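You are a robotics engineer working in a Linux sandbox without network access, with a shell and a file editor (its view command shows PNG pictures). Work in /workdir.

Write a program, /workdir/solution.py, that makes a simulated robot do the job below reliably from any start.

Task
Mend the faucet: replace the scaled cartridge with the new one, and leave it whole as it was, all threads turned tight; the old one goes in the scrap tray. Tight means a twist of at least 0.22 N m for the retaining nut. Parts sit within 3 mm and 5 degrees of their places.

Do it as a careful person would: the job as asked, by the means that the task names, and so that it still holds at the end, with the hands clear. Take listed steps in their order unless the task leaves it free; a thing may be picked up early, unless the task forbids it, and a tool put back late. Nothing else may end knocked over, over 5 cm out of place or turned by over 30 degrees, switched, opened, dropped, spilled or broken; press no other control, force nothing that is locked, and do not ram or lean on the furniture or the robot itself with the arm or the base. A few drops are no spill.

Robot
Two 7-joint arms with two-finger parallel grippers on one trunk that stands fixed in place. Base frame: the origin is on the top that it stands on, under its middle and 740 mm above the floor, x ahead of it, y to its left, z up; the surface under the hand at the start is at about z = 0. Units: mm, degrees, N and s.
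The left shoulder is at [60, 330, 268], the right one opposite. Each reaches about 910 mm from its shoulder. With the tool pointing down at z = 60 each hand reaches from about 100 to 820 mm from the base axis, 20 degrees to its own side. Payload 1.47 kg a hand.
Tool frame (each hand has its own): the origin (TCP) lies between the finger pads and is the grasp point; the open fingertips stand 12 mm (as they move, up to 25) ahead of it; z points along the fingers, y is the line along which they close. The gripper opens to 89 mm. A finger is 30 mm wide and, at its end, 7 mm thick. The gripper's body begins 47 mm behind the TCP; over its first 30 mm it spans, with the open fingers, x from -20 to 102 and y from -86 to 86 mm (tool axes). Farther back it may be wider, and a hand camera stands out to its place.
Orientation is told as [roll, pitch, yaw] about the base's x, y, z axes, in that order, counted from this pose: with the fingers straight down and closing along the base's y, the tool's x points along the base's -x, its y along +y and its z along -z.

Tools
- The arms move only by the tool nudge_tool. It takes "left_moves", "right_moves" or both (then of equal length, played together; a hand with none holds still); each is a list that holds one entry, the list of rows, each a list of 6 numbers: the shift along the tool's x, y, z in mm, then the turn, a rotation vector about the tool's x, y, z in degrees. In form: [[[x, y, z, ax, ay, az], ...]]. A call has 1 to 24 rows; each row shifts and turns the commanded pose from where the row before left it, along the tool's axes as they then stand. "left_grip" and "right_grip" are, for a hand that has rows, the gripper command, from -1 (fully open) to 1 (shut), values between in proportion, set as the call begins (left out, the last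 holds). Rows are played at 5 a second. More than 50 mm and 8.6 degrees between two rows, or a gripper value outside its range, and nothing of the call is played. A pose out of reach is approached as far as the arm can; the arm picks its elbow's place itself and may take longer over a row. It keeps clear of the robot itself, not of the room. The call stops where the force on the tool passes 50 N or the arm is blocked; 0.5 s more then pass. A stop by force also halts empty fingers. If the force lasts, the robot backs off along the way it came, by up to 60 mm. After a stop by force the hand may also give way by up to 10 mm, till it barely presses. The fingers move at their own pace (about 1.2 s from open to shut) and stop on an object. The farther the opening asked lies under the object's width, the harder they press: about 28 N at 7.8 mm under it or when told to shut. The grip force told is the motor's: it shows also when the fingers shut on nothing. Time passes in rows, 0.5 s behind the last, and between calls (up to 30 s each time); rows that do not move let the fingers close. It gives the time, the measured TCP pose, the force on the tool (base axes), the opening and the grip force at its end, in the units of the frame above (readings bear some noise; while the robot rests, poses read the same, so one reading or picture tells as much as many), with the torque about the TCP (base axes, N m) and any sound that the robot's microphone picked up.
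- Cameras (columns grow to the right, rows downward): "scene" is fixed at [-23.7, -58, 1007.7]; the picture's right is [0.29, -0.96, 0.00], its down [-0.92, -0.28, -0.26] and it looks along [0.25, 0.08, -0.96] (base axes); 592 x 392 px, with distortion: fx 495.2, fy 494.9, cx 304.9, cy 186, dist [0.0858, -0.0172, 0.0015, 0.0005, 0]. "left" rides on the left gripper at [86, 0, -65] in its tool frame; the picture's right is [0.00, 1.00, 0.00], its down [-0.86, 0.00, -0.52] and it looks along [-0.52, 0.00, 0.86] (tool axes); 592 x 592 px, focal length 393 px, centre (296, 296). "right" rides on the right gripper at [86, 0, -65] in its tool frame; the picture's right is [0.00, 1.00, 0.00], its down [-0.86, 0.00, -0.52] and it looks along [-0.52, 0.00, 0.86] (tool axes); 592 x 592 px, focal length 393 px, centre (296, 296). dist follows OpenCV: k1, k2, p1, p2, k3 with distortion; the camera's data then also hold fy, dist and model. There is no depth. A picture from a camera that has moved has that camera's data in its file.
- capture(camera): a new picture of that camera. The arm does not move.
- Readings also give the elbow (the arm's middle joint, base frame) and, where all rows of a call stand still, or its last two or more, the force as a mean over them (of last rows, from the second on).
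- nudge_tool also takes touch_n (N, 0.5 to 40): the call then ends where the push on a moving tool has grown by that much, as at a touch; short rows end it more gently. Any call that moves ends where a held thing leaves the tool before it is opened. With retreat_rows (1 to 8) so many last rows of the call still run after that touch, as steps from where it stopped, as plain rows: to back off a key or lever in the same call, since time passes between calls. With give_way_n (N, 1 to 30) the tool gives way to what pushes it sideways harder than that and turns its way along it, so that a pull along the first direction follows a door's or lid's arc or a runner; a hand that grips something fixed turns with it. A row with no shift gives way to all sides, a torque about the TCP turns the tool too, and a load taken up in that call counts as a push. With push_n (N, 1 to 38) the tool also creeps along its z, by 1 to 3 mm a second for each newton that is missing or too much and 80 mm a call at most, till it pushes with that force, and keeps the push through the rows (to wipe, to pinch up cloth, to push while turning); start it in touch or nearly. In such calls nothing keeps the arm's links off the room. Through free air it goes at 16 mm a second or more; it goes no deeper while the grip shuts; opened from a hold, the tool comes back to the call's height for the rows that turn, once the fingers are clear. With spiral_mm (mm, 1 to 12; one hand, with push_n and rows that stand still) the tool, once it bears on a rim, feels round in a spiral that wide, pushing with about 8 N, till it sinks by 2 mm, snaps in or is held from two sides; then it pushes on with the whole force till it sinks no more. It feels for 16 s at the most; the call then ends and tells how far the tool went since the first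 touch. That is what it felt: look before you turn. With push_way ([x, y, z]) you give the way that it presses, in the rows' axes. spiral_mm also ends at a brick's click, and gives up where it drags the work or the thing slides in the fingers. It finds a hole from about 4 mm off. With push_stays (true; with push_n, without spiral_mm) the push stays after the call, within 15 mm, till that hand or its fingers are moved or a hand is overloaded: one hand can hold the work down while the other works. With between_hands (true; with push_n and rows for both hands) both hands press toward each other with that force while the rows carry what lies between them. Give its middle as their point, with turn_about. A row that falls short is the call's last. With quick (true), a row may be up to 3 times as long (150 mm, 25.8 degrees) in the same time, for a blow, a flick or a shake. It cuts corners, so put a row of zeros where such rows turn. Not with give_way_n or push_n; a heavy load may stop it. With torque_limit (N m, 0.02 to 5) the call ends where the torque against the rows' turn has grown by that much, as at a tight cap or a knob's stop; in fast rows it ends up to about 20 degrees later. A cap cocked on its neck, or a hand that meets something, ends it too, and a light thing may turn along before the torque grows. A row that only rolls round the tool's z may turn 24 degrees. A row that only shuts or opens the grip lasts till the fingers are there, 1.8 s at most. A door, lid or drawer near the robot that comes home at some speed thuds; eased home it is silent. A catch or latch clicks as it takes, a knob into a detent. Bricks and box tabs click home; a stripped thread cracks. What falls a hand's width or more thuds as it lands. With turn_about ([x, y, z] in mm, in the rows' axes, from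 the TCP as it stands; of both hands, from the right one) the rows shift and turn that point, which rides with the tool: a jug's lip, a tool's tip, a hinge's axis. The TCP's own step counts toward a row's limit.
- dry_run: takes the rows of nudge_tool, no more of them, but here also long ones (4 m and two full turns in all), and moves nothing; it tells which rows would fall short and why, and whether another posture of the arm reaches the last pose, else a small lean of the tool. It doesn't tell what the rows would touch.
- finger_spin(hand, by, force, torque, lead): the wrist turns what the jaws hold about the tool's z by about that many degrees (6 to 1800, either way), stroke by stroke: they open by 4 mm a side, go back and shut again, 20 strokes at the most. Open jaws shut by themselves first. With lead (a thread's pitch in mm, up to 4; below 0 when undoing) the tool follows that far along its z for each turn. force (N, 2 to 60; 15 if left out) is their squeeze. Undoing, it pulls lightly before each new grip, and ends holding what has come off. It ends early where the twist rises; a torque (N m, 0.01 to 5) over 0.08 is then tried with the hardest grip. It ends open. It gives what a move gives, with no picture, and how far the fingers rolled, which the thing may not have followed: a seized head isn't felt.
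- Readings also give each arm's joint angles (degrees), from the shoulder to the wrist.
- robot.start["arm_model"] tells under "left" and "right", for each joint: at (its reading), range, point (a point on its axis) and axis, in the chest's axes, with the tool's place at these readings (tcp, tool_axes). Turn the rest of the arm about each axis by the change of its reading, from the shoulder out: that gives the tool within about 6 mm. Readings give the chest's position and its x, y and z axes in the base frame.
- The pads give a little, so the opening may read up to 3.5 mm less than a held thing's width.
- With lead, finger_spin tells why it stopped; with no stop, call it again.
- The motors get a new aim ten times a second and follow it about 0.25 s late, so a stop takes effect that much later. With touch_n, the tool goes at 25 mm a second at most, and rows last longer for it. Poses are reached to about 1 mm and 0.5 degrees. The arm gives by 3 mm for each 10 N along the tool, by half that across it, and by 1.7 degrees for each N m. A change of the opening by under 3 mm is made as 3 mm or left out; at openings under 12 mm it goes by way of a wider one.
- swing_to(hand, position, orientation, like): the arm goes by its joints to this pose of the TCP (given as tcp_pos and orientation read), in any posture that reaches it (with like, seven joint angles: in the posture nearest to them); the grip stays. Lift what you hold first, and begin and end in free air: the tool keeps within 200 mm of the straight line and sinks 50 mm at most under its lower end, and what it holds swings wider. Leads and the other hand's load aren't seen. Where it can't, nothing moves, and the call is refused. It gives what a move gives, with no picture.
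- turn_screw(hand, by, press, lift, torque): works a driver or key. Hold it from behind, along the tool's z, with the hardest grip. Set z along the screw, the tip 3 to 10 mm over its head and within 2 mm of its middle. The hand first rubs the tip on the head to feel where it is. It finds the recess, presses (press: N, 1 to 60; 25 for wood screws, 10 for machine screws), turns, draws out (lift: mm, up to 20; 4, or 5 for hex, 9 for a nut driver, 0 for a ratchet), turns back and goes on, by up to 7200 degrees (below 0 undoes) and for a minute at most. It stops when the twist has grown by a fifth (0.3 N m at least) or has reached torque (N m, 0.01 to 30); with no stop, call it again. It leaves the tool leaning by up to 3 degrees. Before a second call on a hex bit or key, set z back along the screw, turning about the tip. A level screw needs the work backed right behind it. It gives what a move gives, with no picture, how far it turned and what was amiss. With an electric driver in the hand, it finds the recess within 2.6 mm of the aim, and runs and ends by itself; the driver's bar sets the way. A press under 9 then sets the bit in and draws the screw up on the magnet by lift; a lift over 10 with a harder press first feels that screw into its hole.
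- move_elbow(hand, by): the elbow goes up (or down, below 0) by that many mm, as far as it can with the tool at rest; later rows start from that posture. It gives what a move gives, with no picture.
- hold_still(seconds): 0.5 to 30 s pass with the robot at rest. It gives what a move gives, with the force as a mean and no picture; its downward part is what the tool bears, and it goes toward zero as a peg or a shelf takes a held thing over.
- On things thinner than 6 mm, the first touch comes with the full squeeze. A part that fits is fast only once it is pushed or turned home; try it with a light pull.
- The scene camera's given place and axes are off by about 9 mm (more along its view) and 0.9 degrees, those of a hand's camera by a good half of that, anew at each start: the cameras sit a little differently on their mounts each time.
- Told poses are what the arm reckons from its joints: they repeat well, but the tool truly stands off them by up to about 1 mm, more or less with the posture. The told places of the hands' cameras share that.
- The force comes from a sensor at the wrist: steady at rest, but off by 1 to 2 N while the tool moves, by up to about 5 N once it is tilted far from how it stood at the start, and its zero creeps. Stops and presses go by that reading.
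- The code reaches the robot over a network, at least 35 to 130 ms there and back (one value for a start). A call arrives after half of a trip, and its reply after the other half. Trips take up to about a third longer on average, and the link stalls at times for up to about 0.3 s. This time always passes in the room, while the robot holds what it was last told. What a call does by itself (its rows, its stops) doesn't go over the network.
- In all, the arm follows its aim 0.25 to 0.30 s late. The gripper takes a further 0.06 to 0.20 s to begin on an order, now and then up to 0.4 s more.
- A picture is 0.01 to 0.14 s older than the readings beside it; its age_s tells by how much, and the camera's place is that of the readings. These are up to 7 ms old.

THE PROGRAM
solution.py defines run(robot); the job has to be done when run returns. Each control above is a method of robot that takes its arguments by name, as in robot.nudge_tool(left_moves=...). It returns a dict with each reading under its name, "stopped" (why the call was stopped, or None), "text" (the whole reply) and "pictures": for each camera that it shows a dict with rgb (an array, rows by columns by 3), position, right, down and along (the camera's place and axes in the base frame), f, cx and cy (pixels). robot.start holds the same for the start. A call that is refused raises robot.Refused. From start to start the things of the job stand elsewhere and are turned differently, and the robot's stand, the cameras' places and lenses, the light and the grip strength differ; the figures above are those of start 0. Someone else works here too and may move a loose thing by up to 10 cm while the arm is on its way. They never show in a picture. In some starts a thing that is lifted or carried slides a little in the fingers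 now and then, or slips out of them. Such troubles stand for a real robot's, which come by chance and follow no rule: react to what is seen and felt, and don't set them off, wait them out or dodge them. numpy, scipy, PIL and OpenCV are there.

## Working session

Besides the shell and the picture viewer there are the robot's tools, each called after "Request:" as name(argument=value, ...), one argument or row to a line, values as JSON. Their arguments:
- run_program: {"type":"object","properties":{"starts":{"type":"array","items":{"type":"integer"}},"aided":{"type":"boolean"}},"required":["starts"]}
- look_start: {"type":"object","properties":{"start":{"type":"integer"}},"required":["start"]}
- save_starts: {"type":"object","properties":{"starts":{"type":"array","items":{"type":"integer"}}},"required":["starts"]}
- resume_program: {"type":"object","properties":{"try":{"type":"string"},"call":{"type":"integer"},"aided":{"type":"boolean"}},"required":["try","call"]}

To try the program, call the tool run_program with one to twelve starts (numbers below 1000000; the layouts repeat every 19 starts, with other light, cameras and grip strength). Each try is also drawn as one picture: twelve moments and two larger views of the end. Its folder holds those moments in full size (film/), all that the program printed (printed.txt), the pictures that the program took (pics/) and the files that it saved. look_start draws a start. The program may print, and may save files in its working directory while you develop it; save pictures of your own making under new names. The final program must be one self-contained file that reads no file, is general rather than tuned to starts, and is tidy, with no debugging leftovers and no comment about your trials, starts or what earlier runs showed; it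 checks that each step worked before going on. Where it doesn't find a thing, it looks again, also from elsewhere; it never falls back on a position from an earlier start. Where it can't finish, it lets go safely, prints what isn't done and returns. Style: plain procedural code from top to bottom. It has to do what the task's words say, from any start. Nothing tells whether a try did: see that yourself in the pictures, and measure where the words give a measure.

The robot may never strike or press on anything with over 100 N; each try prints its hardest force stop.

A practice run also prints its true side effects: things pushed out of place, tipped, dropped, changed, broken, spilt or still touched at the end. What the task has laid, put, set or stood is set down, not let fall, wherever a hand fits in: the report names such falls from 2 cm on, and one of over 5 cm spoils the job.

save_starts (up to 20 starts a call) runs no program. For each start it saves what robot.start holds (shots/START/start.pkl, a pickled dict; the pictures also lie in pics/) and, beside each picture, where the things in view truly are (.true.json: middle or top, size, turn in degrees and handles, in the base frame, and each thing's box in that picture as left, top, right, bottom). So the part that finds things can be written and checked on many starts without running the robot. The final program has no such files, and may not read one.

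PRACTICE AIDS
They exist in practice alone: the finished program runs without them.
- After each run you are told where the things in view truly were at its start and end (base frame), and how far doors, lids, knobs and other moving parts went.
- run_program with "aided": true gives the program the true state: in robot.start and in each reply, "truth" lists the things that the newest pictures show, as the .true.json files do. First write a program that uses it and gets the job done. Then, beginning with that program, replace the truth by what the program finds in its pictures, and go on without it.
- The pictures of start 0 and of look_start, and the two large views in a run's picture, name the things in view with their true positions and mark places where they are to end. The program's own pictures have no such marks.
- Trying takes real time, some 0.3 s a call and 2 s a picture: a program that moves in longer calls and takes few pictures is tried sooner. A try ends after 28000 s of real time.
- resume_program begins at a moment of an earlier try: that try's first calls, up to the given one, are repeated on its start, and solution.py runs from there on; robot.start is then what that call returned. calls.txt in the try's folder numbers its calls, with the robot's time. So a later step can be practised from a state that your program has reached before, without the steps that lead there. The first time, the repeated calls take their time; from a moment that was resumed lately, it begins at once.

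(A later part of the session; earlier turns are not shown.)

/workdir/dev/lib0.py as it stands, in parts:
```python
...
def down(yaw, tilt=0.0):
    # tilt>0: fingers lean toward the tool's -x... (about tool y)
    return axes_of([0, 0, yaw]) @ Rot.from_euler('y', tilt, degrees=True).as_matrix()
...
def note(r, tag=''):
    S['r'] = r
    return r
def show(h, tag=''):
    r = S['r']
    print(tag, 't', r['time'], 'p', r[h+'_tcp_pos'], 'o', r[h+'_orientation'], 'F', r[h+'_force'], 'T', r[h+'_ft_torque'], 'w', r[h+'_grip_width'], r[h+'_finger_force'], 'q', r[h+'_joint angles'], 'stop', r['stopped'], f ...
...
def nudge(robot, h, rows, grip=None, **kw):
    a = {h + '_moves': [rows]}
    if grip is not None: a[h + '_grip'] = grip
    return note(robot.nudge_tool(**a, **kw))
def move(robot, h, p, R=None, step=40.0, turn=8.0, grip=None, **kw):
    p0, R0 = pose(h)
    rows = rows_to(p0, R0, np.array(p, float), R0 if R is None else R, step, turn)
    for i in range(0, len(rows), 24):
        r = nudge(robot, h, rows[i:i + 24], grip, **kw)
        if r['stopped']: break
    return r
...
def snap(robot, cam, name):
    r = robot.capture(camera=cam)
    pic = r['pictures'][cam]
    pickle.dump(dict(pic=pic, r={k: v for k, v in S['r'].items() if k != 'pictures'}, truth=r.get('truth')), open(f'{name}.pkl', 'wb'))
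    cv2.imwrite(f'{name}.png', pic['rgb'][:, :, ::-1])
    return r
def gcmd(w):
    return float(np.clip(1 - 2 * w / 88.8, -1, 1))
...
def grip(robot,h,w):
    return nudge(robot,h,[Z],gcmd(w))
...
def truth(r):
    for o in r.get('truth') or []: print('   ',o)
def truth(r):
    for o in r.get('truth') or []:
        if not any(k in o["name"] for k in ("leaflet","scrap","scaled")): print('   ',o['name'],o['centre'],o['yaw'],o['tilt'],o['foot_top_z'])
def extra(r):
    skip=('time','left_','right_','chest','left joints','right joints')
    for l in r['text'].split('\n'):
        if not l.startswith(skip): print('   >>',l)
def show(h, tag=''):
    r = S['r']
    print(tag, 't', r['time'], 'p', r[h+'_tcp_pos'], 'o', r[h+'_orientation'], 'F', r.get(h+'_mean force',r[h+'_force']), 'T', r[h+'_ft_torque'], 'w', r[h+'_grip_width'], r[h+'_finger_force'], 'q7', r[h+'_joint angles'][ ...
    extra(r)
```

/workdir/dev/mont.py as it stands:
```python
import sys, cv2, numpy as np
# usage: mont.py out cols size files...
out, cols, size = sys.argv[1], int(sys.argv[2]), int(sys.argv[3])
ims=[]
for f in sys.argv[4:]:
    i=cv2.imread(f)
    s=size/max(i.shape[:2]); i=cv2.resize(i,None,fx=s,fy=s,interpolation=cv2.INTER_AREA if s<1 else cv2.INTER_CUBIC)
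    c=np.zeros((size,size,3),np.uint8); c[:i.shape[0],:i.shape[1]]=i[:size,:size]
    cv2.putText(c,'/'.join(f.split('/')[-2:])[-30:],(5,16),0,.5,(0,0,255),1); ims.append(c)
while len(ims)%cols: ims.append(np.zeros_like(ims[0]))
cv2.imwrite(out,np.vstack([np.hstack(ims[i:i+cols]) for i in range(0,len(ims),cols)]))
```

```bash
cd /workdir; r=$(ls -d runs/* | tail -1); grep -v "dome\|lever\|nut" $r/printed.txt | cut -c1-170 | head -42; tail -1 $r/calls.txt
```

```text
--- 1 0 0 t 264.9 p [203.8, 0.0, 174.1] o [0.0, 0.1, 110.0] F [0.4, -0.2, -0.4] T [0.03, 0.07, 0.0] w 8.9 27.8 q7 -2.7
touch t 266.6 p [203.2, -0.3, 168.4] o [0.0, 0.1, 109.9] F [-0.2, 0.4, 0.5] T [0.05, 0.06, 0.0] w 8.9 27.9 q7 -2.7
   >> stopped in row 6 (left hand): the force on the tool changed by as much as was asked; the commanded pose now lies on the row's line, as far along as the tool got
 t 267.8 p [203.5, 0.1, 168.4] o [0.2, 0.0, 109.9] F [-1.23, 0.1, 0.57] T [0.04, 0.17, -0.01] w 8.9 27.5 q7 -3.1
--- 2 0 0 t 268.6 p [206.0, 0.2, 173.7] o [-0.1, 0.1, 110.0] F [0.3, 0.0, -0.6] T [0.0, 0.04, 0.0] w 8.9 27.3 q7 -3.0
touch t 270.2 p [205.6, -0.7, 170.1] o [0.0, 0.1, 110.0] F [0.1, 0.1, 0.5] T [0.04, 0.05, 0.0] w 8.9 27.8 q7 -3.1
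   >> stopped in row 5 (left hand): the force on the tool changed by as much as was asked; the commanded pose now lies on the row's line, as far along as the tool got
 t 271.4 p [205.6, -0.8, 170.1] o [-0.1, 0.1, 110.0] F [0.11, 0.08, 0.31] T [0.04, 0.03, 0.0] w 8.9 28.1 q7 -3.1
--- 3 0 0 t 272.2 p [206.2, 1.0, 173.7] o [-0.1, -0.4, 110.0] F [0.3, -0.3, -0.6] T [0.04, 0.04, 0.0] w 8.9 28.0 q7 -3.2
touch t 273.8 p [206.4, 0.7, 169.9] o [-0.1, -0.4, 110.0] F [0.0, 0.1, 0.5] T [0.04, 0.04, 0.0] w 8.9 27.9 q7 -3.2
   >> stopped in row 5 (left hand): the force on the tool changed by as much as was asked; the commanded pose now lies on the row's line, as far along as the tool got
 t 275.0 p [206.5, 0.6, 169.9] o [-0.1, -0.4, 110.0] F [0.13, 0.1, 0.4] T [0.03, 0.04, 0.0] w 8.9 28.1 q7 -3.2
--- 0 -2 0 t 275.8 p [202.2, -2.2, 174.3] o [-0.1, 0.1, 109.9] F [0.4, -0.2, -0.6] T [0.03, 0.06, 0.0] w 8.9 27.7 q7 -2.6
touch t 277.3 p [202.1, -2.1, 169.7] o [-0.1, 0.0, 110.0] F [0.2, 0.8, 0.0] T [0.09, 0.05, 0.0] w 8.9 27.8 q7 -2.6
   >> stopped in row 5 (left hand): the force on the tool changed by as much as was asked; the commanded pose now lies on the row's line, as far along as the tool got
 t 278.5 p [202.2, -2.3, 169.8] o [-0.1, 0.0, 109.9] F [0.24, 0.82, -0.03] T [0.1, 0.04, 0.0] w 8.9 28.1 q7 -2.6
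--- 0 0 6 t 279.3 p [203.0, 0.4, 174.5] o [-0.1, 0.1, 116.2] F [0.1, -0.2, -0.4] T [0.04, 0.03, 0.0] w 8.9 28.4 q7 3.2
touch t 284.7 p [203.2, -0.2, 128.0] o [0.0, 0.0, 116.2] F [-0.1, 1.2, 3.6] T [0.1, 0.1, 0.0] w 8.9 27.7 q7 2.9
 t 285.8 p [203.2, -0.2, 128.0] o [0.0, 0.0, 116.2] F [-0.07, 1.18, 3.49] T [0.08, 0.11, 0.0] w 8.9 28.1 q7 2.9
--- 0 0 12 t 288.2 p [203.1, 1.3, 170.7] o [0.0, 0.2, 122.0] F [0.2, -0.1, -0.5] T [0.02, 0.03, 0.0] w 9.2 28.0 q7 8.4
touch t 289.7 p [202.9, 0.5, 168.0] o [0.0, 0.2, 122.0] F [0.0, -0.5, 0.5] T [0.04, 0.05, 0.0] w 8.9 27.5 q7 8.4
   >> stopped in row 4 (left hand): the force on the tool changed by as much as was asked; the commanded pose now lies on the row's line, as far along as the tool got
 t 291.6 p [202.9, 0.8, 168.7] o [0.0, 0.1, 122.0] F [0.1, -0.34, 0.17] T [0.05, 0.02, 0.0] w 8.9 28.4 q7 8.4
--- 0 0 0 t 292.6 p [203.0, -0.5, 174.3] o [0.0, 0.1, 110.2] F [0.2, -0.1, -0.6] T [0.0, 0.03, -0.01] w 8.9 28.3 q7 -3.0
touch t 294.4 p [203.0, 0.1, 168.5] o [0.0, 0.1, 110.2] F [-0.2, 0.5, 0.4] T [0.07, 0.07, -0.01] w 8.9 28.3 q7 -3.0
   >> stopped in row 6 (left hand): the force on the tool changed by as much as was asked; the commanded pose now lies on the row's line, as far along as the tool got
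 t 295.6 p [203.0, 0.1, 168.5] o [0.0, 0.1, 110.2] F [-0.16, 0.41, 0.16] T [0.06, 0.07, 0.0] w 8.9 27.9 q7 -3.0
push t 296.7 p [202.9, 0.2, 168.1] o [0.0, 0.0, 110.2] F [-0.49, 1.22, 2.07] T [0.08, 0.08, 0.0] w 8.9 28.3 q7 -3.0
push t 297.9 p [202.8, 0.3, 168.0] o [0.0, 0.0, 110.2] F [-0.58, 1.19, 2.04] T [0.08, 0.1, -0.01] w 8.9 28.3 q7 -3.0
push t 299.9 p [202.6, 0.1, 165.4] o [0.0, -0.2, 110.3] F [-0.54, 1.71, 1.36] T [0.19, 0.11, 0.0] w 8.9 27.9 q7 -3.0
back t 301.9 p [202.9, -0.7, 169.4] o [0.0, 0.1, 110.2] F [0.27, -0.01, -0.47] T [0.01, 0.04, 0.0] w 8.9 27.8 q7 -3.0
turn t 303.1 p [202.8, -0.6, 169.2] o [0.0, 0.2, 108.0] F [0.25, -0.21, -0.52] T [0.02, 0.03, -0.01] w 8.9 27.9 q7 -5.1
turn t 304.3 p [202.8, -0.5, 169.0] o [-0.1, 0.1, 106.3] F [0.24, -0.01, -0.43] T [0.03, 0.04, -0.01] w 8.9 27.7 q7 -6.8
turn t 305.4 p [202.9, -0.5, 168.9] o [-0.1, 0.1, 104.1] F [0.32, -0.08, -0.28] T [0.06, 0.06, 0.0] w 8.9 28.4 q7 -8.9
turn t 306.6 p [203.0, -0.5, 168.8] o [-0.1, 0.1, 102.2] F [0.27, 0.0, -0.04] T [0.03, 0.04, 0.0] w 8.9 28.0 q7 -10.8
turn t 307.8 p [202.9, -0.4, 168.7] o [-0.1, 0.1, 100.3] F [0.21, -0.07, -0.28] T [0.02, 0.05, -0.01] w 8.9 27.7 q7 -12.7
turn t 309.0 p [202.9, -0.4, 168.6] o [0.0, 0.0, 98.3] F [0.16, 0.06, -0.17] T [0.05, 0.05, 0.0] w 8.9 28.0 q7 -14.6
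turn t 310.2 p [202.8, -0.3, 168.5] o [0.0, 0.0, 96.3] F [0.12, 0.23, -0.04] T [0.06, 0.03, 0.0] w 8.9 27.5 q7 -16.5
turn t 311.4 p [202.8, -0.2, 168.4] o [0.0, -0.1, 94.0] F [0.21, -0.06, -0.46] T [0.03, 0.02, 0.0] w 8.9 28.2 q7 -18.7
    cartridge [203.0, 0.0, 123.0] -87.0 1 [86.0, 160.0]
turn t 313.9 p [203.1, 0.1, 168.7] o [0.0, -0.1, 111.8] F [0.19, -0.16, -0.43] T [0.01, 0.03, 0.0] w 8.9 27.5 q7 -1.8
turn t 315.1 p [203.1, -0.0, 168.6] o [0.0, -0.1, 114.0] F [-0.01, 0.01, -0.3] T [0.01, 0.03, -0.01] w 8.9 27.8 q7 0.3
233 328.9 s nudge_tool
```

```bash
cd /workdir; cat > dev/e8.py <<'E'
def run(robot):
    note(robot.start)
    h='left'
    F=np.array([203.2,0,0.])
    N=np.array([352,-142,0.])
    move(robot,h,N+[0,0,180],down(143),grip=gcmd(50)); show(h)
    move(robot,h,N+[0,0,36],down(143),step=20); show(h)
    grip(robot,h,0); show(h,'shut')
    move(robot,h,N+[0,0,180],down(143),step=20); show(h)
    move(robot,h,F+[0,0,180],down(200),step=30); show(h)
    move(robot,h,F+[0,0,160],down(200),step=30); show(h)
    truth(snap(robot,h,'a0'))
    r=nudge(robot,h,[[0,0,2,0,0,0]]*24,touch_n=6); show(h,'touch')
    r=nudge(robot,h,[Z]*10,push_n=4); show(h,'push')
    truth(snap(robot,h,'a1'))
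    for k in range(8):
        for i in range(3):
            r=nudge(robot,h,[[0,0,0.05,0,0,12]]*5,torque_limit=0.12); show(h,'turn')
            if r['stopped']: break
        if r['stopped']: break
        grip(robot,h,46); 
        truth(snap(robot,h,f'b{k}'))
        r=nudge(robot,h,[[0,0,0,0,0,-20]]*9); show(h,'rewind')
        grip(robot,h,0); show(h,'shut')
    for i in range(14):
        r=nudge(robot,h,[[0,0,0,0,0,1.5],Z,Z]); show(h,'tight')
        if r['left_ft_torque'][2]>0.33: break
    truth(snap(robot,h,'a2'))
E
cat dev/lib0.py dev/e8.py > solution.py
```

```text
(no output)
```

Request:
resume_program(
  try="010_start0",
  call=233,
  aided=true,
)

```text
start 0: the program ran to its end; ended at 415 s after 58 calls; force stops 0; side effects: faucet nut is still touched; picture: runs/011_start0/film.png
truly, at the start (base frame, mm): cartridge middle [229.0, 243.0, 37.0], turned -45.0 degrees; dome cover middle [203.0, 0.0, 97.0], turned -70.0 degrees; faucet lever middle [214.0, -32.0, 119.0], turned -70.0 degrees; faucet scrap top [253.0, -255.0, 4.0], turned -70.0 degrees; leaflet middle [531.0, 85.0, 133.0], turned -87.0 degrees; scrap tray middle [253.0, -255.0, 13.0], turned -70.0 degrees
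truly, at the end (base frame, mm): cartridge middle [203.0, 1.0, 83.0], turned -70.0 degrees; retaining nut middle [203.0, 0.0, 91.0], turned -21.0 degrees; dome cover middle [351.0, -60.0, 9.0], turned -70.0 degrees; scaled cartridge middle [255.0, -254.0, 41.0], turned -70.0 degrees; faucet scrap top [253.0, -255.0, 4.0], turned -70.0 degrees; scrap tray middle [253.0, -255.0, 13.0], turned -70.0 degrees; leaflet middle [531.0, 85.0, 133.0], turned -87.0 degrees
p [203.5, -0.7, 120.7] o [0.0, 0.1, 139.9] F [0.1, 0.2, -0.3] T [0.03, 0.04, -0.01] w 32.0 27.5 q7 25.9
turn t 391.5 p [202.6, -1.2, 120.6] o [0.0, 0.1, 79.5] F [-2.7, -0.1, 0.3] T [-0.02, 0.0, -0.02] w 32.0 27.9 q7 -33.5
turn t 393.1 p [201.7, -0.4, 120.3] o [0.0, 0.1, 19.8] F [-5.8, 0.8, 1.9] T [0.15, 0.36, -0.02] w 32.0 28.0 q7 -91.2
    cartridge [203.0, 1.0, 83.0] -70.0 0 [46.0, 120.0]
    retaining nut [203.0, 0.0, 92.0] 170.0 0 [81.0, 103.0]
    dome cover [351.0, -60.0, 9.0] -70.0 0 [0.0, 18.0]
    faucet lever [342.0, 91.0, 12.0] -70.0 0 [0.0, 24.0]
rewind t 397.2 p [203.1, -1.0, 120.2] o [0.2, 0.2, -159.8] F [0.2, 0.0, -0.3] T [0.0, 0.03, -0.01] w 46.5 0.0 q7 84.9
shut t 398.6 p [202.6, -0.1, 119.6] o [0.0, 0.2, -160.0] F [-0.46, 1.29, 0.29] T [0.05, 0.09, 0.02] w 32.0 27.7 q7 84.8
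turn t 400.1 p [202.6, -0.2, 119.4] o [0.0, 0.1, 140.1] F [-3.6, 2.3, 1.1] T [-0.02, -0.03, -0.01] w 32.0 27.9 q7 25.8
turn t 401.7 p [202.5, -0.3, 119.1] o [0.0, 0.1, 79.9] F [-3.5, 3.3, 3.3] T [-0.02, 0.12, -0.01] w 32.0 27.5 q7 -33.5
turn t 403.4 p [202.6, -0.0, 119.0] o [0.0, 0.1, 20.0] F [-3.1, 3.1, 3.8] T [0.25, 0.16, 0.1] w 32.0 27.8 q7 -91.4
    cartridge [203.0, 1.0, 83.0] -70.0 0 [46.0, 120.0]
    retaining nut [203.0, 0.0, 91.0] -10.0 0 [80.0, 102.0]
    dome cover [351.0, -60.0, 9.0] -70.0 0 [0.0, 18.0]
    faucet lever [342.0, 91.0, 12.0] -70.0 0 [0.0, 24.0]
rewind t 407.5 p [203.4, -1.3, 118.3] o [0.6, 0.1, -160.0] F [0.1, 0.0, -0.2] T [0.0, 0.02, 0.0] w 46.5 0.1 q7 84.7
shut t 408.9 p [203.7, 0.2, 118.2] o [0.0, 0.1, -160.1] F [-0.69, 2.15, 0.92] T [0.04, 0.06, -0.01] w 32.0 27.7 q7 84.6
turn t 409.8 p [203.7, 0.2, 118.2] o [0.0, 0.2, -166.0] F [-0.2, 0.9, 0.0] T [0.02, 0.03, -0.17] w 32.0 27.6 q7 78.6
   >> stopped in row 2 (left hand): the torque grew by the amount asked; the commanded pose is now the measured one
tight t 411.0 p [203.7, 0.2, 118.2] o [0.0, 0.2, -167.2] F [-0.33, 0.12, 0.02] T [-0.03, 0.1, 0.0] w 32.0 28.3 q7 77.5
tight t 412.2 p [203.7, 0.2, 118.2] o [0.0, 0.2, -168.5] F [0.08, -0.11, 0.13] T [0.08, -0.14, 0.2] w 32.0 27.7 q7 76.2
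tight t 413.4 p [203.8, 0.2, 118.2] o [0.0, 0.2, -170.0] F [0.02, -0.23, -0.05] T [0.01, 0.04, 0.0] w 32.0 27.5 q7 74.7
tight t 414.6 p [203.8, 0.1, 118.2] o [0.0, 0.1, -171.5] F [-0.11, -0.27, 0.14] T [0.01, -0.04, 0.41] w 32.0 27.7 q7 73.2
    cartridge [203.0, 1.0, 83.0] -70.0 0 [46.0, 120.0]
    retaining nut [203.0, 0.0, 91.0] -21.0 0 [80.0, 102.0]
    dome cover [351.0, -60.0, 9.0] -70.0 0 [0.0, 18.0]
```

```bash
cd /workdir; r=$(ls -d runs/* | tail -1); grep -v "dome\|lever\|  cartridge" $r/printed.txt | cut -c1-220 | head -46; tail -1 $r/calls.txt
```

```text
 t 330.9 p [352.5, -142.8, 179.3] o [0.2, -0.5, 143.1] F [0.1, -0.2, -0.1] T [0.02, 0.02, 0.0] w 50.2 0.0 q7 19.7
 t 333.1 p [352.0, -142.1, 36.9] o [0.1, 0.1, 143.0] F [0.2, -0.4, 0.3] T [0.05, 0.01, 0.0] w 50.2 0.2 q7 19.4
shut t 334.4 p [351.9, -141.8, 36.4] o [0.1, 0.1, 143.0] F [0.26, -0.46, 0.14] T [0.03, 0.05, 0.0] w 32.0 28.1 q7 19.4
 t 336.6 p [352.4, -141.6, 179.5] o [0.1, 0.0, 143.0] F [0.2, -0.4, -1.0] T [0.05, 0.03, -0.01] w 32.0 27.9 q7 20.5
 t 339.0 p [203.0, 0.8, 179.6] o [-0.3, 0.1, -160.1] F [0.1, -0.4, -0.7] T [0.05, 0.02, 0.0] w 32.0 27.8 q7 86.9
 t 339.8 p [203.4, -0.5, 160.6] o [0.3, 0.1, -160.2] F [0.2, -0.2, -0.6] T [0.02, 0.02, 0.0] w 32.0 28.1 q7 86.7
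    retaining nut [203.0, -1.0, 128.0] -10.0 0 [117.0, 139.0]
touch t 344.1 p [203.9, -0.1, 129.0] o [0.1, 0.1, -160.2] F [-0.1, 0.8, -0.6] T [0.04, 0.01, 0.0] w 32.0 27.9 q7 86.6
   >> stopped in row 18 (left hand): the force on the tool changed by as much as was asked; the commanded pose now lies on the row's line, as far along as the tool got
push t 346.6 p [203.7, 0.3, 128.1] o [0.0, 0.2, -160.1] F [0.77, 4.74, 3.11] T [0.16, 0.02, -0.02] w 32.0 28.2 q7 86.7
    retaining nut [203.0, 0.0, 95.0] -10.0 0 [84.0, 106.0]
turn t 348.3 p [203.5, -0.8, 127.7] o [0.0, 0.1, 140.0] F [-1.4, 1.1, 2.3] T [0.04, 0.05, 0.01] w 32.0 27.7 q7 27.9
turn t 349.9 p [202.5, -1.2, 127.4] o [0.0, 0.1, 79.9] F [-3.0, 0.8, 3.1] T [0.04, 0.06, 0.01] w 32.0 28.0 q7 -30.5
turn t 351.5 p [201.7, -0.6, 127.1] o [0.0, 0.0, 20.0] F [-5.9, 3.3, 4.6] T [-0.06, 0.24, 0.02] w 32.0 27.9 q7 -88.9
    retaining nut [203.0, 0.0, 95.0] 170.0 0 [84.0, 106.0]
rewind t 355.6 p [203.7, -1.3, 125.7] o [0.2, 0.3, -160.0] F [0.3, 0.0, 0.0] T [0.0, 0.04, -0.01] w 46.5 0.1 q7 86.0
shut t 357.0 p [203.5, 0.0, 125.3] o [0.0, 0.3, -160.1] F [-0.44, 1.86, 0.71] T [0.07, 0.06, 0.0] w 32.0 27.9 q7 85.9
turn t 358.7 p [203.3, -0.6, 125.2] o [0.0, 0.2, 139.7] F [-0.4, 0.8, 0.0] T [0.02, 0.04, 0.03] w 32.0 27.6 q7 26.7
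turn t 360.3 p [202.5, -0.8, 124.8] o [0.0, 0.2, 79.7] F [-2.4, -0.4, 0.0] T [0.01, 0.09, 0.03] w 32.0 27.4 q7 -31.6
turn t 361.8 p [201.9, -0.2, 124.7] o [-0.1, 0.0, 19.5] F [-2.8, 1.8, 1.6] T [0.12, 0.31, 0.03] w 32.0 27.9 q7 -90.3
    retaining nut [203.0, 0.0, 94.0] -11.0 0 [83.0, 105.0]
rewind t 366.1 p [203.4, -1.0, 124.2] o [0.1, 0.2, -160.1] F [0.1, 0.1, -0.1] T [-0.01, 0.02, 0.0] w 46.5 0.2 q7 85.4
shut t 367.5 p [203.0, -0.1, 123.5] o [-0.1, 0.2, -160.0] F [-0.62, 1.57, 0.24] T [0.02, 0.03, -0.02] w 32.0 28.1 q7 85.5
turn t 369.1 p [202.9, -0.4, 123.2] o [0.0, 0.1, 139.6] F [-1.5, 3.3, 1.6] T [0.21, 0.09, 0.03] w 32.0 27.8 q7 26.2
turn t 370.7 p [202.6, -0.5, 123.0] o [0.0, 0.1, 79.7] F [-2.9, 2.8, 1.2] T [0.15, 0.1, 0.02] w 32.0 27.7 q7 -32.8
turn t 372.3 p [202.2, -0.3, 122.8] o [-0.1, 0.0, 19.5] F [-3.3, 3.0, 1.8] T [0.14, 0.02, 0.02] w 32.0 27.9 q7 -90.8
    retaining nut [203.0, 0.0, 93.0] 170.0 0 [82.0, 104.0]
rewind t 376.1 p [203.3, -0.9, 122.7] o [0.3, 0.3, -160.1] F [0.2, -0.2, 0.1] T [0.03, 0.04, 0.0] w 46.5 0.1 q7 85.4
shut t 377.9 p [203.1, -0.2, 122.3] o [0.1, 0.3, -160.0] F [-0.76, 1.97, 0.62] T [0.08, 0.03, -0.01] w 32.0 28.2 q7 85.5
turn t 379.5 p [203.1, -0.6, 122.1] o [0.1, 0.3, 139.9] F [-0.9, 2.9, 1.2] T [-0.03, 0.04, 0.02] w 32.0 27.8 q7 26.2
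turn t 381.1 p [202.7, -0.5, 121.7] o [0.1, 0.2, 80.0] F [-3.3, 2.2, 1.2] T [-0.09, 0.29, 0.03] w 32.0 28.0 q7 -32.1
turn t 382.6 p [202.3, -0.2, 121.5] o [0.0, 0.0, 20.0] F [-2.9, 1.7, 1.2] T [0.21, 0.3, 0.02] w 32.0 27.6 q7 -90.7
    retaining nut [203.0, 0.0, 92.0] -10.0 0 [81.0, 103.0]
rewind t 386.7 p [204.2, -0.8, 121.2] o [0.2, 0.1, -159.9] F [0.1, 0.0, -0.2] T [-0.01, 0.02, 0.0] w 46.5 0.0 q7 85.1
shut t 388.3 p [203.7, 0.3, 120.9] o [0.0, 0.1, -159.9] F [0.62, 1.84, 0.32] T [0.07, 0.06, 0.01] w 32.0 27.6 q7 85.1
turn t 389.9 p [203.5, -0.7, 120.7] o [0.0, 0.1, 139.9] F [0.1, 0.2, -0.3] T [0.03, 0.04, -0.01] w 32.0 27.5 q7 25.9
turn t 391.5 p [202.6, -1.2, 120.6] o [0.0, 0.1, 79.5] F [-2.7, -0.1, 0.3] T [-0.02, 0.0, -0.02] w 32.0 27.9 q7 -33.5
turn t 393.1 p [201.7, -0.4, 120.3] o [0.0, 0.1, 19.8] F [-5.8, 0.8, 1.9] T [0.15, 0.36, -0.02] w 32.0 28.0 q7 -91.2
    retaining nut [203.0, 0.0, 92.0] 170.0 0 [81.0, 103.0]
rewind t 397.2 p [203.1, -1.0, 120.2] o [0.2, 0.2, -159.8] F [0.2, 0.0, -0.3] T [0.0, 0.03, -0.01] w 46.5 0.0 q7 84.9
shut t 398.6 p [202.6, -0.1, 119.6] o [0.0, 0.2, -160.0] F [-0.46, 1.29, 0.29] T [0.05, 0.09, 0.02] w 32.0 27.7 q7 84.8
turn t 400.1 p [202.6, -0.2, 119.4] o [0.0, 0.1, 140.1] F [-3.6, 2.3, 1.1] T [-0.02, -0.03, -0.01] w 32.0 27.9 q7 25.8
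turn t 401.7 p [202.5, -0.3, 119.1] o [0.0, 0.1, 79.9] F [-3.5, 3.3, 3.3] T [-0.02, 0.12, -0.01] w 32.0 27.5 q7 -33.5
turn t 403.4 p [202.6, -0.0, 119.0] o [0.0, 0.1, 20.0] F [-3.1, 3.1, 3.8] T [0.25, 0.16, 0.1] w 32.0 27.8 q7 -91.4
    retaining nut [203.0, 0.0, 91.0] -10.0 0 [80.0, 102.0]
rewind t 407.5 p [203.4, -1.3, 118.3] o [0.6, 0.1, -160.0] F [0.1, 0.0, -0.2] T [0.0, 0.02, 0.0] w 46.5 0.1 q7 84.7
291 414.6 s capture
```

```bash
cd /workdir; tail -14 runs/011_start0/calls.txt; cat > dev/e9.py <<'E'
def run(robot):
    note(robot.start)
    h='left'
    show(h)
    for i in range(30):
        r=nudge(robot,h,[[0,0,0,0,0,2],Z]); extra(r)
        T=[r['left_ft_torque'][2]]
        for k in range(7):
            r=note(robot.hold_still(seconds=0.5)); T.append(r['left_ft_torque'][2]); extra(r)
        n=[o for o in r['truth'] if o['name']=='retaining nut']
        if i%3==0: n=[o for o in robot.capture(camera=h)['truth'] if o['name']=='retaining nut']
        print(r['left_orientation'][2], r['left_grip_width'], r['left_finger_force'], round(np.mean(T),3), T, n and n[0]['yaw'])
E
cat dev/lib0.py dev/e9.py > solution.py
```

```text
278 398.6 s nudge_tool
279 400.1 s nudge_tool
280 401.7 s nudge_tool
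281 403.4 s nudge_tool
282 405.0 s nudge_tool
283 405.1 s capture
284 407.5 s nudge_tool
285 408.9 s nudge_tool
286 409.8 s nudge_tool
287 411.0 s nudge_tool
288 412.2 s nudge_tool
289 413.4 s nudge_tool
290 414.6 s nudge_tool
291 414.6 s capture
```

Request:
resume_program(
  try="011_start0",
  call=285,
  aided=true,
)

```text
start 0: the program ran to its end; ended at 660 s after 250 calls; force stops 0; side effects: faucet nut is still touched; picture: runs/012_start0/film.png
truly, at the start (base frame, mm): cartridge middle [229.0, 243.0, 37.0], turned -45.0 degrees; dome cover middle [203.0, 0.0, 97.0], turned -70.0 degrees; faucet lever middle [214.0, -32.0, 119.0], turned -70.0 degrees; faucet scrap top [253.0, -255.0, 4.0], turned -70.0 degrees; leaflet middle [531.0, 85.0, 133.0], turned -87.0 degrees; scrap tray middle [253.0, -255.0, 13.0], turned -70.0 degrees
truly, at the end (base frame, mm): cartridge middle [203.0, 1.0, 83.0], turned -71.0 degrees; retaining nut middle [203.0, 0.0, 91.0], turned -48.0 degrees; dome cover middle [351.0, -60.0, 9.0], turned -70.0 degrees; scaled cartridge middle [255.0, -254.0, 41.0], turned -70.0 degrees; faucet scrap top [253.0, -255.0, 4.0], turned -70.0 degrees; scrap tray middle [253.0, -255.0, 13.0], turned -70.0 degrees; leaflet middle [531.0, 85.0, 133.0], turned -87.0 degrees
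 t 408.9 p [202.9, 0.1, 113.5] o [0.0, 0.2, -160.1] F [-0.66, 2.49, 2.53] T [0.04, 0.08, -0.03] w 32.0 28.3 q7 86.1
-162.2 32.0 28.3 0.0 [-0.04, 0.01, 0.02, 0.03, -0.03, -0.02, 0.02, 0.01] -12.0
-164.2 32.0 27.8 0.004 [0.01, -0.03, 0.04, 0.03, -0.02, 0.0, 0.01, -0.01] -14.0
-165.9 32.0 28.3 -0.011 [-0.01, -0.03, 0.02, 0.01, -0.04, -0.02, 0.03, -0.05] -16.0
-167.8 32.0 28.2 -0.002 [-0.01, 0.0, -0.03, -0.03, 0.02, 0.01, 0.0, 0.02] -18.0
-170.1 32.0 27.3 -0.001 [-0.03, 0.01, 0.03, -0.04, -0.02, 0.02, 0.0, 0.02] -20.0
-172.0 32.0 27.8 0.006 [0.04, 0.01, 0.0, 0.0, -0.04, 0.03, 0.0, 0.01] -22.0
-173.9 32.0 27.6 0.028 [0.05, 0.04, 0.01, 0.03, 0.03, 0.01, 0.03, 0.02] -24.0
-175.9 32.0 28.1 0.026 [0.05, 0.01, 0.04, 0.01, 0.06, 0.05, 0.0, -0.01] -26.0
-177.8 32.0 27.7 0.051 [0.09, 0.06, 0.05, 0.08, 0.03, 0.05, 0.04, 0.01] -28.0
-179.9 32.0 28.4 0.066 [0.13, 0.07, 0.1, 0.07, 0.07, 0.01, 0.02, 0.06] -30.0
178.2 32.0 28.2 0.13 [0.2, 0.21, 0.13, 0.05, 0.06, 0.12, 0.13, 0.14] -32.0
176.2 32.0 28.4 0.039 [0.16, 0.06, -0.13, -0.05, 0.04, 0.19, 0.07, -0.03] -34.0
174.1 32.0 28.0 0.156 [0.43, 0.26, -0.03, 0.23, 0.2, 0.28, -0.02, -0.1] -36.0
172.3 32.0 27.6 0.161 [0.48, 0.2, 0.16, 0.22, 0.12, -0.03, -0.02, 0.16] -37.0
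170.3 32.0 27.8 0.288 [0.45, 0.44, 0.47, 0.12, 0.02, 0.31, 0.41, 0.08] -39.0
168.6 32.0 27.8 0.348 [0.67, 0.25, 0.4, 0.49, 0.28, 0.11, 0.3, 0.28] -41.0
166.8 32.0 27.6 0.36 [0.48, 0.29, 0.25, 0.45, 0.55, 0.3, 0.18, 0.38] -42.0
164.6 32.3 28.1 0.509 [0.7, 0.35, 0.57, 0.64, 0.35, 0.25, 0.55, 0.66] -44.0
162.8 32.7 27.7 0.544 [0.75, 0.56, 0.65, 0.47, 0.5, 0.64, 0.46, 0.32] -45.0
160.9 32.7 28.4 0.494 [0.66, 0.59, 0.4, 0.4, 0.3, 0.57, 0.65, 0.38] -46.0
158.6 33.7 28.0 0.478 [0.6, 0.56, 0.58, 0.32, 0.21, 0.45, 0.56, 0.54] -46.0
156.7 34.0 27.8 0.431 [0.62, 0.29, 0.4, 0.38, 0.52, 0.36, 0.37, 0.51] -47.0
154.4 34.3 27.9 0.376 [0.69, 0.41, 0.33, 0.19, 0.52, 0.28, 0.18, 0.41] -47.0
152.4 34.6 27.7 0.385 [0.57, 0.46, 0.35, 0.19, 0.34, 0.49, 0.48, 0.2] -47.0
150.4 35.3 27.4 0.385 [0.65, 0.5, 0.32, 0.17, 0.33, 0.33, 0.47, 0.31] -48.0
148.4 35.3 27.6 0.33 [0.51, 0.21, 0.31, 0.45, 0.44, 0.28, 0.14, 0.3] -48.0
146.2 35.6 28.2 0.304 [0.47, 0.46, 0.25, 0.25, 0.39, 0.25, 0.1, 0.26] -48.0
144.4 36.0 27.9 0.296 [0.52, 0.47, 0.42, 0.16, 0.29, 0.16, 0.05, 0.3] -48.0
142.2 36.3 28.2 0.192 [0.36, 0.34, 0.04, 0.03, 0.26, 0.35, 0.14, 0.02] -48.0
139.9 36.3 28.2 0.221 [0.5, 0.17, 0.18, 0.17, 0.3, 0.15, 0.0, 0.3] -48.0
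```

```bash
cd /workdir; cat > dev/e10.py <<'E'
def run(robot):
    note(robot.start)
    h='left'
    show(h)
    F=np.array([203.2,0,0.])
    grip(robot,h,60); show(h)
    move(robot,h,F+[0,0,180],down(140),step=20); show(h)
    D=np.array([351,-60,0.])
    move(robot,h,D+[0,0,180],down(110),grip=gcmd(65)); show(h)
    move(robot,h,D+[0,0,26],down(110),step=20); show(h)
    grip(robot,h,0); show(h,'shut')
    move(robot,h,D+[0,0,170],down(110),step=20); show(h)
    move(robot,h,F+[0,0,170],down(110),step=30); show(h)
    move(robot,h,F+[0,0,150],down(110),step=30); show(h)
    truth(snap(robot,h,'a0'))
    r=nudge(robot,h,[[0,0,2,0,0,0]]*24,touch_n=4); show(h,'touch')
    for i in range(8):
        r=nudge(robot,h,[[0,0,0.7,0,0,0],Z,Z]); show(h,'push')
    truth(snap(robot,h,'a1'))
    r=nudge(robot,h,[[0,0,-2,0,0,0]]*2+[Z,Z]); show(h,'back')
    grip(robot,h,65); show(h)
    move(robot,h,F+[0,0,180],down(110),step=20); show(h)
    truth(snap(robot,h,'a2'))
    L=np.array([330.6,121.5,0.])
    move(robot,h,L+[0,0,180],down(110),grip=gcmd(65)); show(h)
    move(robot,h,L+[0,0,27],down(110),step=20); show(h)
    grip(robot,h,0); show(h,'shut')
    move(robot,h,L+[0,0,180],down(110),step=20); show(h)
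    move(robot,h,F+[0,0,180],down(110),step=30); show(h)
    move(robot,h,F+[0,0,155],down(110),step=30); show(h)
    truth(snap(robot,h,'a3'))
    r=nudge(robot,h,[[0,0,2,0,0,0]]*14,touch_n=4); show(h,'touch')
    for i in range(12):
        r=nudge(robot,h,[[0,0,0.7,0,0,0],Z,Z]); show(h,'push')
        if r['left_mean force'][2]>22: break
    truth(snap(robot,h,'a4'))
E
cat dev/lib0.py dev/e10.py > solution.py
```

```text
(no output)
```

Request:
resume_program(
  try="011_start0",
  call=291,
  aided=true,
)

```text
start 0: the program ran to its end; ended at 474 s after 44 calls; force stops 0; side effects: faucet lever is still touched; picture: runs/013_start0/film.png
truly, at the start (base frame, mm): cartridge middle [229.0, 243.0, 37.0], turned -45.0 degrees; dome cover middle [203.0, 0.0, 97.0], turned -70.0 degrees; faucet lever middle [214.0, -32.0, 119.0], turned -70.0 degrees; faucet scrap top [253.0, -255.0, 4.0], turned -70.0 degrees; leaflet middle [531.0, 85.0, 133.0], turned -87.0 degrees; scrap tray middle [253.0, -255.0, 13.0], turned -70.0 degrees
truly, at the end (base frame, mm): dome cover middle [203.0, 0.0, 98.0], turned -70.0 degrees; faucet lever middle [215.0, -32.0, 120.0], turned -71.0 degrees; scaled cartridge middle [255.0, -254.0, 41.0], turned -70.0 degrees; faucet scrap top [253.0, -255.0, 4.0], turned -70.0 degrees; scrap tray middle [253.0, -255.0, 13.0], turned -70.0 degrees; leaflet middle [531.0, 85.0, 133.0], turned -87.0 degrees
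, 110.0] F [0.1, 0.0, 0.0] T [0.0, 0.01, -0.01] w 64.7 0.1 q7 -33.0
shut t 452.2 p [331.0, 122.2, 27.6] o [-0.2, -0.3, 110.0] F [0.06, 0.04, 0.03] T [-0.02, 0.02, 0.0] w 41.6 27.6 q7 -32.9
 t 454.4 p [330.7, 121.1, 180.3] o [0.2, -0.2, 110.0] F [0.4, -0.1, -1.9] T [0.04, 0.06, 0.0] w 41.6 27.2 q7 -24.1
 t 456.2 p [203.1, -0.5, 179.5] o [-0.3, -0.1, 110.1] F [0.6, -0.1, -1.3] T [0.03, 0.1, -0.01] w 41.6 27.1 q7 -1.9
 t 456.9 p [202.8, 0.1, 155.3] o [-0.2, 0.4, 110.1] F [0.4, -0.4, -1.1] T [0.08, 0.06, 0.0] w 41.6 27.8 q7 -2.1
    dome cover [203.0, 0.0, 98.0] -70.0 0 [89.0, 107.0]
    faucet lever [214.0, -32.0, 140.0] -71.0 1 [128.0, 153.0]
touch t 460.1 p [203.1, -0.2, 135.9] o [0.3, 0.3, 110.2] F [0.1, -0.3, -0.4] T [0.06, -0.01, 0.0] w 41.6 27.0 q7 -2.8
   >> stopped in row 12 (left hand): the force on the tool changed by as much as was asked; the commanded pose now lies on the row's line, as far along as the tool got
push t 461.2 p [203.0, -0.1, 135.9] o [0.2, 0.3, 110.1] F [0.36, -0.21, -0.63] T [0.04, 0.01, -0.01] w 41.6 27.6 q7 -2.8
push t 462.4 p [203.1, -0.2, 135.5] o [0.0, 0.4, 110.1] F [-0.01, -0.23, 1.37] T [0.1, -0.12, -0.01] w 41.6 27.4 q7 -2.5
push t 463.6 p [203.2, -0.2, 135.4] o [-0.1, 0.3, 110.1] F [-0.23, 0.05, 2.6] T [0.12, -0.15, 0.01] w 41.6 27.6 q7 -2.4
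push t 464.8 p [203.1, -0.5, 135.1] o [-0.1, 0.3, 110.1] F [-0.93, 1.24, 4.97] T [0.13, -0.14, 0.02] w 41.6 28.1 q7 -2.4
push t 466.0 p [203.1, -0.6, 135.1] o [-0.1, 0.4, 110.1] F [-1.53, 2.49, 7.36] T [0.14, -0.15, 0.01] w 41.6 27.6 q7 -2.4
push t 467.2 p [203.1, -0.6, 135.1] o [-0.1, 0.4, 110.1] F [-1.54, 2.42, 7.31] T [0.14, -0.14, 0.0] w 41.6 27.6 q7 -2.4
push t 468.4 p [203.1, -0.7, 135.1] o [-0.1, 0.4, 110.1] F [-2.05, 3.72, 9.68] T [0.16, -0.13, 0.0] w 41.6 27.7 q7 -2.4
push t 469.6 p [203.1, -0.7, 135.0] o [-0.1, 0.4, 110.1] F [-2.6, 4.97, 11.99] T [0.18, -0.11, 0.0] w 41.6 28.1 q7 -2.4
push t 470.8 p [203.1, -0.7, 135.0] o [-0.1, 0.4, 110.1] F [-2.63, 4.92, 12.0] T [0.16, -0.14, 0.0] w 41.6 27.6 q7 -2.4
push t 472.0 p [203.1, -0.8, 135.0] o [-0.1, 0.4, 110.1] F [-3.14, 6.27, 14.35] T [0.16, -0.12, 0.0] w 41.6 27.3 q7 -2.5
push t 473.2 p [203.1, -0.9, 134.9] o [0.0, 0.4, 110.1] F [-3.53, 7.45, 16.52] T [0.18, -0.08, -0.01] w 41.6 27.3 q7 -2.5
push t 474.4 p [203.1, -0.9, 134.9] o [0.0, 0.5, 110.1] F [-3.54, 7.44, 16.56] T [0.16, -0.08, 0.0] w 41.6 28.2 q7 -2.5
    dome cover [203.0, 0.0, 98.0] -70.0 0 [89.0, 107.0]
    faucet lever [215.0, -32.0, 120.0] -71.0 0 [108.0, 132.0]
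```

```bash
cd /workdir; r=$(ls -d runs/* | tail -1); grep -v "nut\|  cartridge" $r/printed.txt | cut -c1-220 | head -36; tail -1 $r/calls.txt;  python3 dev/mont.py dev/m.png 5 380 $r/a?.png
```

```text
 t 414.8 p [202.9, -0.1, 113.5] o [0.0, 0.1, 177.4] F [-0.1, -0.4, 0.1] T [-0.01, 0.13, 0.08] w 32.0 28.2 q7 63.7
   >> taken
 t 416.0 p [202.9, -0.1, 113.4] o [0.0, 0.1, 176.9] F [0.11, 0.0, 0.05] T [-0.01, 0.04, 0.0] w 60.4 0.1 q7 63.2
 t 417.6 p [203.1, -0.0, 179.7] o [0.0, 0.3, 140.2] F [0.0, 0.0, -0.5] T [0.0, 0.0, 0.0] w 60.4 0.0 q7 27.3
 t 419.2 p [351.4, -60.1, 179.1] o [0.1, -0.4, 110.0] F [0.1, 0.0, -0.3] T [-0.01, 0.01, 0.0] w 65.7 0.0 q7 -17.6
 t 421.4 p [351.4, -60.8, 26.9] o [0.1, -0.1, 110.1] F [0.6, 0.1, 0.0] T [-0.02, 0.08, 0.0] w 65.7 0.0 q7 -21.5
shut t 423.3 p [350.7, -60.5, 27.2] o [0.0, 0.3, 110.1] F [0.09, -0.03, 0.13] T [0.02, 0.02, 0.0] w 45.2 27.1 q7 -21.6
 t 425.6 p [351.4, -60.0, 170.2] o [0.0, -0.1, 110.1] F [0.1, -0.2, -0.3] T [0.03, 0.02, 0.0] w 45.2 27.2 q7 -17.8
 t 427.6 p [203.1, 1.1, 169.8] o [0.0, -0.1, 110.0] F [0.1, 0.0, -0.3] T [0.01, 0.02, 0.0] w 45.2 27.2 q7 -1.9
 t 428.4 p [204.1, -0.3, 150.0] o [0.0, -0.1, 109.5] F [0.0, -0.1, -0.3] T [0.02, 0.0, 0.0] w 45.2 27.1 q7 -2.6
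    dome cover [204.0, 1.0, 132.0] -70.0 0 [122.0, 141.0]
    faucet lever [342.0, 91.0, 12.0] -70.0 0 [0.0, 24.0]
touch t 432.6 p [203.4, -0.5, 117.7] o [0.0, -0.1, 109.5] F [-0.7, -0.4, -0.3] T [-0.02, 0.02, 0.0] w 45.2 26.8 q7 -2.9
   >> stopped in row 18 (left hand): the force on the tool changed by as much as was asked; the commanded pose now lies on the row's line, as far along as the tool got
push t 433.8 p [203.5, -0.6, 117.9] o [0.0, -0.1, 109.5] F [-0.66, -0.21, -0.35] T [-0.01, 0.04, 0.0] w 45.2 27.4 q7 -2.9
push t 435.0 p [203.4, -0.7, 116.7] o [0.0, -0.1, 109.5] F [-0.31, -0.16, -0.17] T [0.01, 0.01, 0.0] w 45.2 27.3 q7 -2.9
push t 436.2 p [203.4, -0.8, 116.8] o [0.0, -0.1, 109.5] F [-0.23, -0.05, -0.18] T [0.0, 0.03, 0.0] w 45.2 27.5 q7 -2.9
push t 437.4 p [203.5, -1.0, 116.4] o [0.0, 0.0, 109.5] F [-0.34, -0.02, 1.66] T [-0.04, 0.01, -0.01] w 45.2 27.8 q7 -2.9
push t 438.6 p [203.5, -1.0, 116.4] o [0.0, 0.0, 109.5] F [-0.36, 0.42, 2.92] T [-0.04, 0.01, 0.0] w 45.2 27.0 q7 -2.9
push t 439.8 p [203.5, -1.1, 116.3] o [0.0, 0.0, 109.5] F [-0.87, 1.34, 5.11] T [-0.02, 0.03, 0.0] w 45.2 27.5 q7 -2.9
push t 440.9 p [203.3, -1.2, 116.3] o [0.0, 0.0, 109.5] F [-1.39, 2.59, 7.43] T [0.0, 0.04, 0.0] w 45.2 27.7 q7 -2.9
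push t 442.1 p [203.3, -1.3, 116.3] o [0.0, 0.0, 109.5] F [-1.46, 2.54, 7.49] T [0.0, 0.03, 0.0] w 45.2 27.1 q7 -2.9
    dome cover [203.0, -1.0, 98.0] -70.0 0 [89.0, 107.0]
    faucet lever [342.0, 91.0, 12.0] -70.0 0 [0.0, 24.0]
back t 443.6 p [203.4, -0.7, 116.4] o [0.0, -0.1, 109.5] F [-0.21, 0.02, 0.91] T [-0.01, 0.03, 0.0] w 45.2 28.0 q7 -2.9
 t 444.8 p [203.4, -0.7, 116.4] o [0.0, -0.1, 109.5] F [0.08, -0.01, 0.09] T [-0.01, 0.04, 0.0] w 64.7 0.0 q7 -2.9
 t 446.2 p [203.9, 0.7, 180.4] o [0.0, 0.2, 110.0] F [0.2, 0.0, -0.4] T [0.0, 0.03, -0.01] w 64.7 0.1 q7 -2.4
    dome cover [203.0, 0.0, 98.0] -70.0 0 [89.0, 107.0]
    faucet lever [342.0, 91.0, 12.0] -70.0 0 [0.0, 24.0]
 t 447.9 p [329.9, 121.8, 179.7] o [0.2, 0.3, 110.0] F [0.1, 0.0, -0.2] T [0.0, 0.01, 0.0] w 64.7 0.0 q7 -24.4
 t 450.1 p [331.2, 122.0, 27.7] o [-0.1, -0.4, 110.0] F [0.1, 0.0, 0.0] T [0.0, 0.01, -0.01] w 64.7 0.1 q7 -33.0
shut t 452.2 p [331.0, 122.2, 27.6] o [-0.2, -0.3, 110.0] F [0.06, 0.04, 0.03] T [-0.02, 0.02, 0.0] w 41.6 27.6 q7 -32.9
 t 454.4 p [330.7, 121.1, 180.3] o [0.2, -0.2, 110.0] F [0.4, -0.1, -1.9] T [0.04, 0.06, 0.0] w 41.6 27.2 q7 -24.1
 t 456.2 p [203.1, -0.5, 179.5] o [-0.3, -0.1, 110.1] F [0.6, -0.1, -1.3] T [0.03, 0.1, -0.01] w 41.6 27.1 q7 -1.9
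 t 456.9 p [202.8, 0.1, 155.3] o [-0.2, 0.4, 110.1] F [0.4, -0.4, -1.1] T [0.08, 0.06, 0.0] w 41.6 27.8 q7 -2.1
    dome cover [203.0, 0.0, 98.0] -70.0 0 [89.0, 107.0]
335 474.4 s capture
```

View /workdir/dev/m.png

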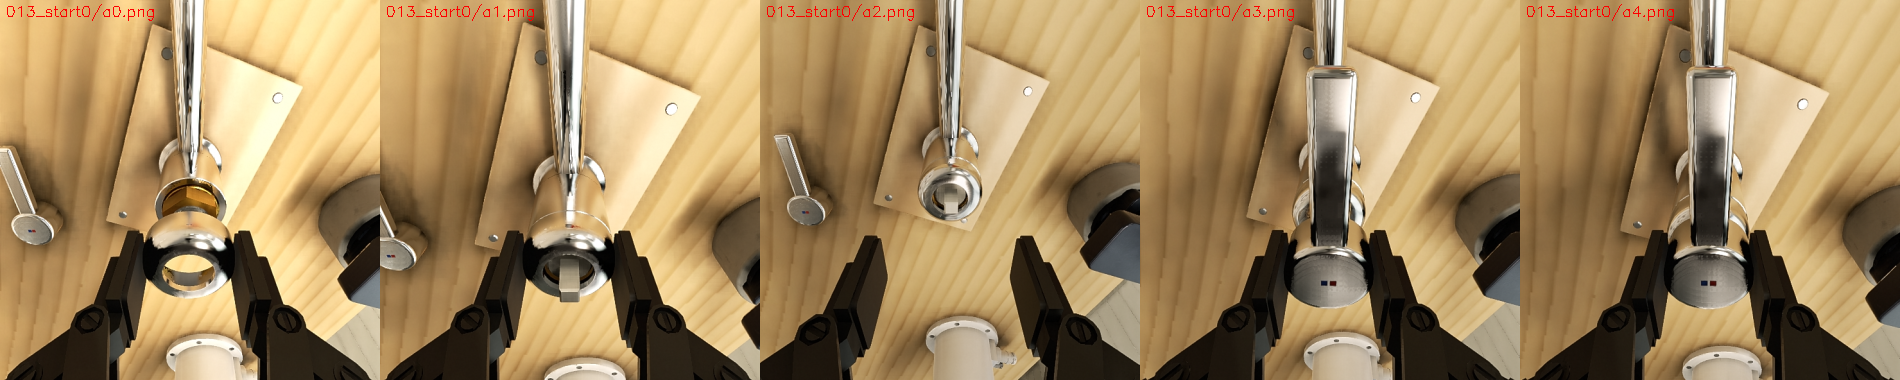

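```bash
cd /workdir; sed -n 298,312p runs/013_start0/calls.txt | tr '\n' ';'; cat > dev/e11.py <<'E'
def run(robot):
    note(robot.start)
    h='left'
    show(h)
    truth(snap(robot,h,'a0'))
    for i in range(14):
        r=nudge(robot,h,[[0,0,0.8,0,0,0],Z,Z]); show(h,'push')
        if r['left_mean force'][2]>30: break
    truth(snap(robot,h,'a1'))
    r=nudge(robot,h,[Z]*10,push_n=6); show(h,'p6')
    for i in range(3):
        r=nudge(robot,h,[[0,0,0,0,0,12]]*5,push_n=6); show(h,'turn')
    truth(snap(robot,h,'a2'))
    for i in range(10):
        r=nudge(robot,h,[[0,0,-0.8,0,0,0],Z,Z]); show(h,'pull')
    truth(snap(robot,h,'a3'))
E
cat dev/lib0.py dev/e11.py > solution.py
python3 - <<'E'
import cv2
a=cv2.imread('/workdir/shots/12/pics/000_right.png'); b=cv2.imread('/workdir/shots/8/pics/000_left.png'); c=cv2.imread('/workdir/shots/1/pics/000_right.png')
import numpy as np
cv2.imwrite('/workdir/dev/m.png',np.hstack([cv2.resize(cv2.rotate(i,cv2.ROTATE_180),None,fx=1.5,fy=1.5,interpolation=cv2.INTER_CUBIC) for i in (a,b)]))
E
```

```text
298 427.6 s nudge_tool;299 428.4 s nudge_tool;300 428.4 s capture;301 432.6 s nudge_tool;302 433.8 s nudge_tool;303 435.0 s nudge_tool;304 436.2 s nudge_tool;305 437.4 s nudge_tool;306 438.6 s nudge_tool;307 439.8 s nudge_tool;308 440.9 s nudge_tool;309 442.1 s nudge_tool;310 442.2 s capture;311 443.6 s nudge_tool;312 444.8 s nudge_tool;
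```

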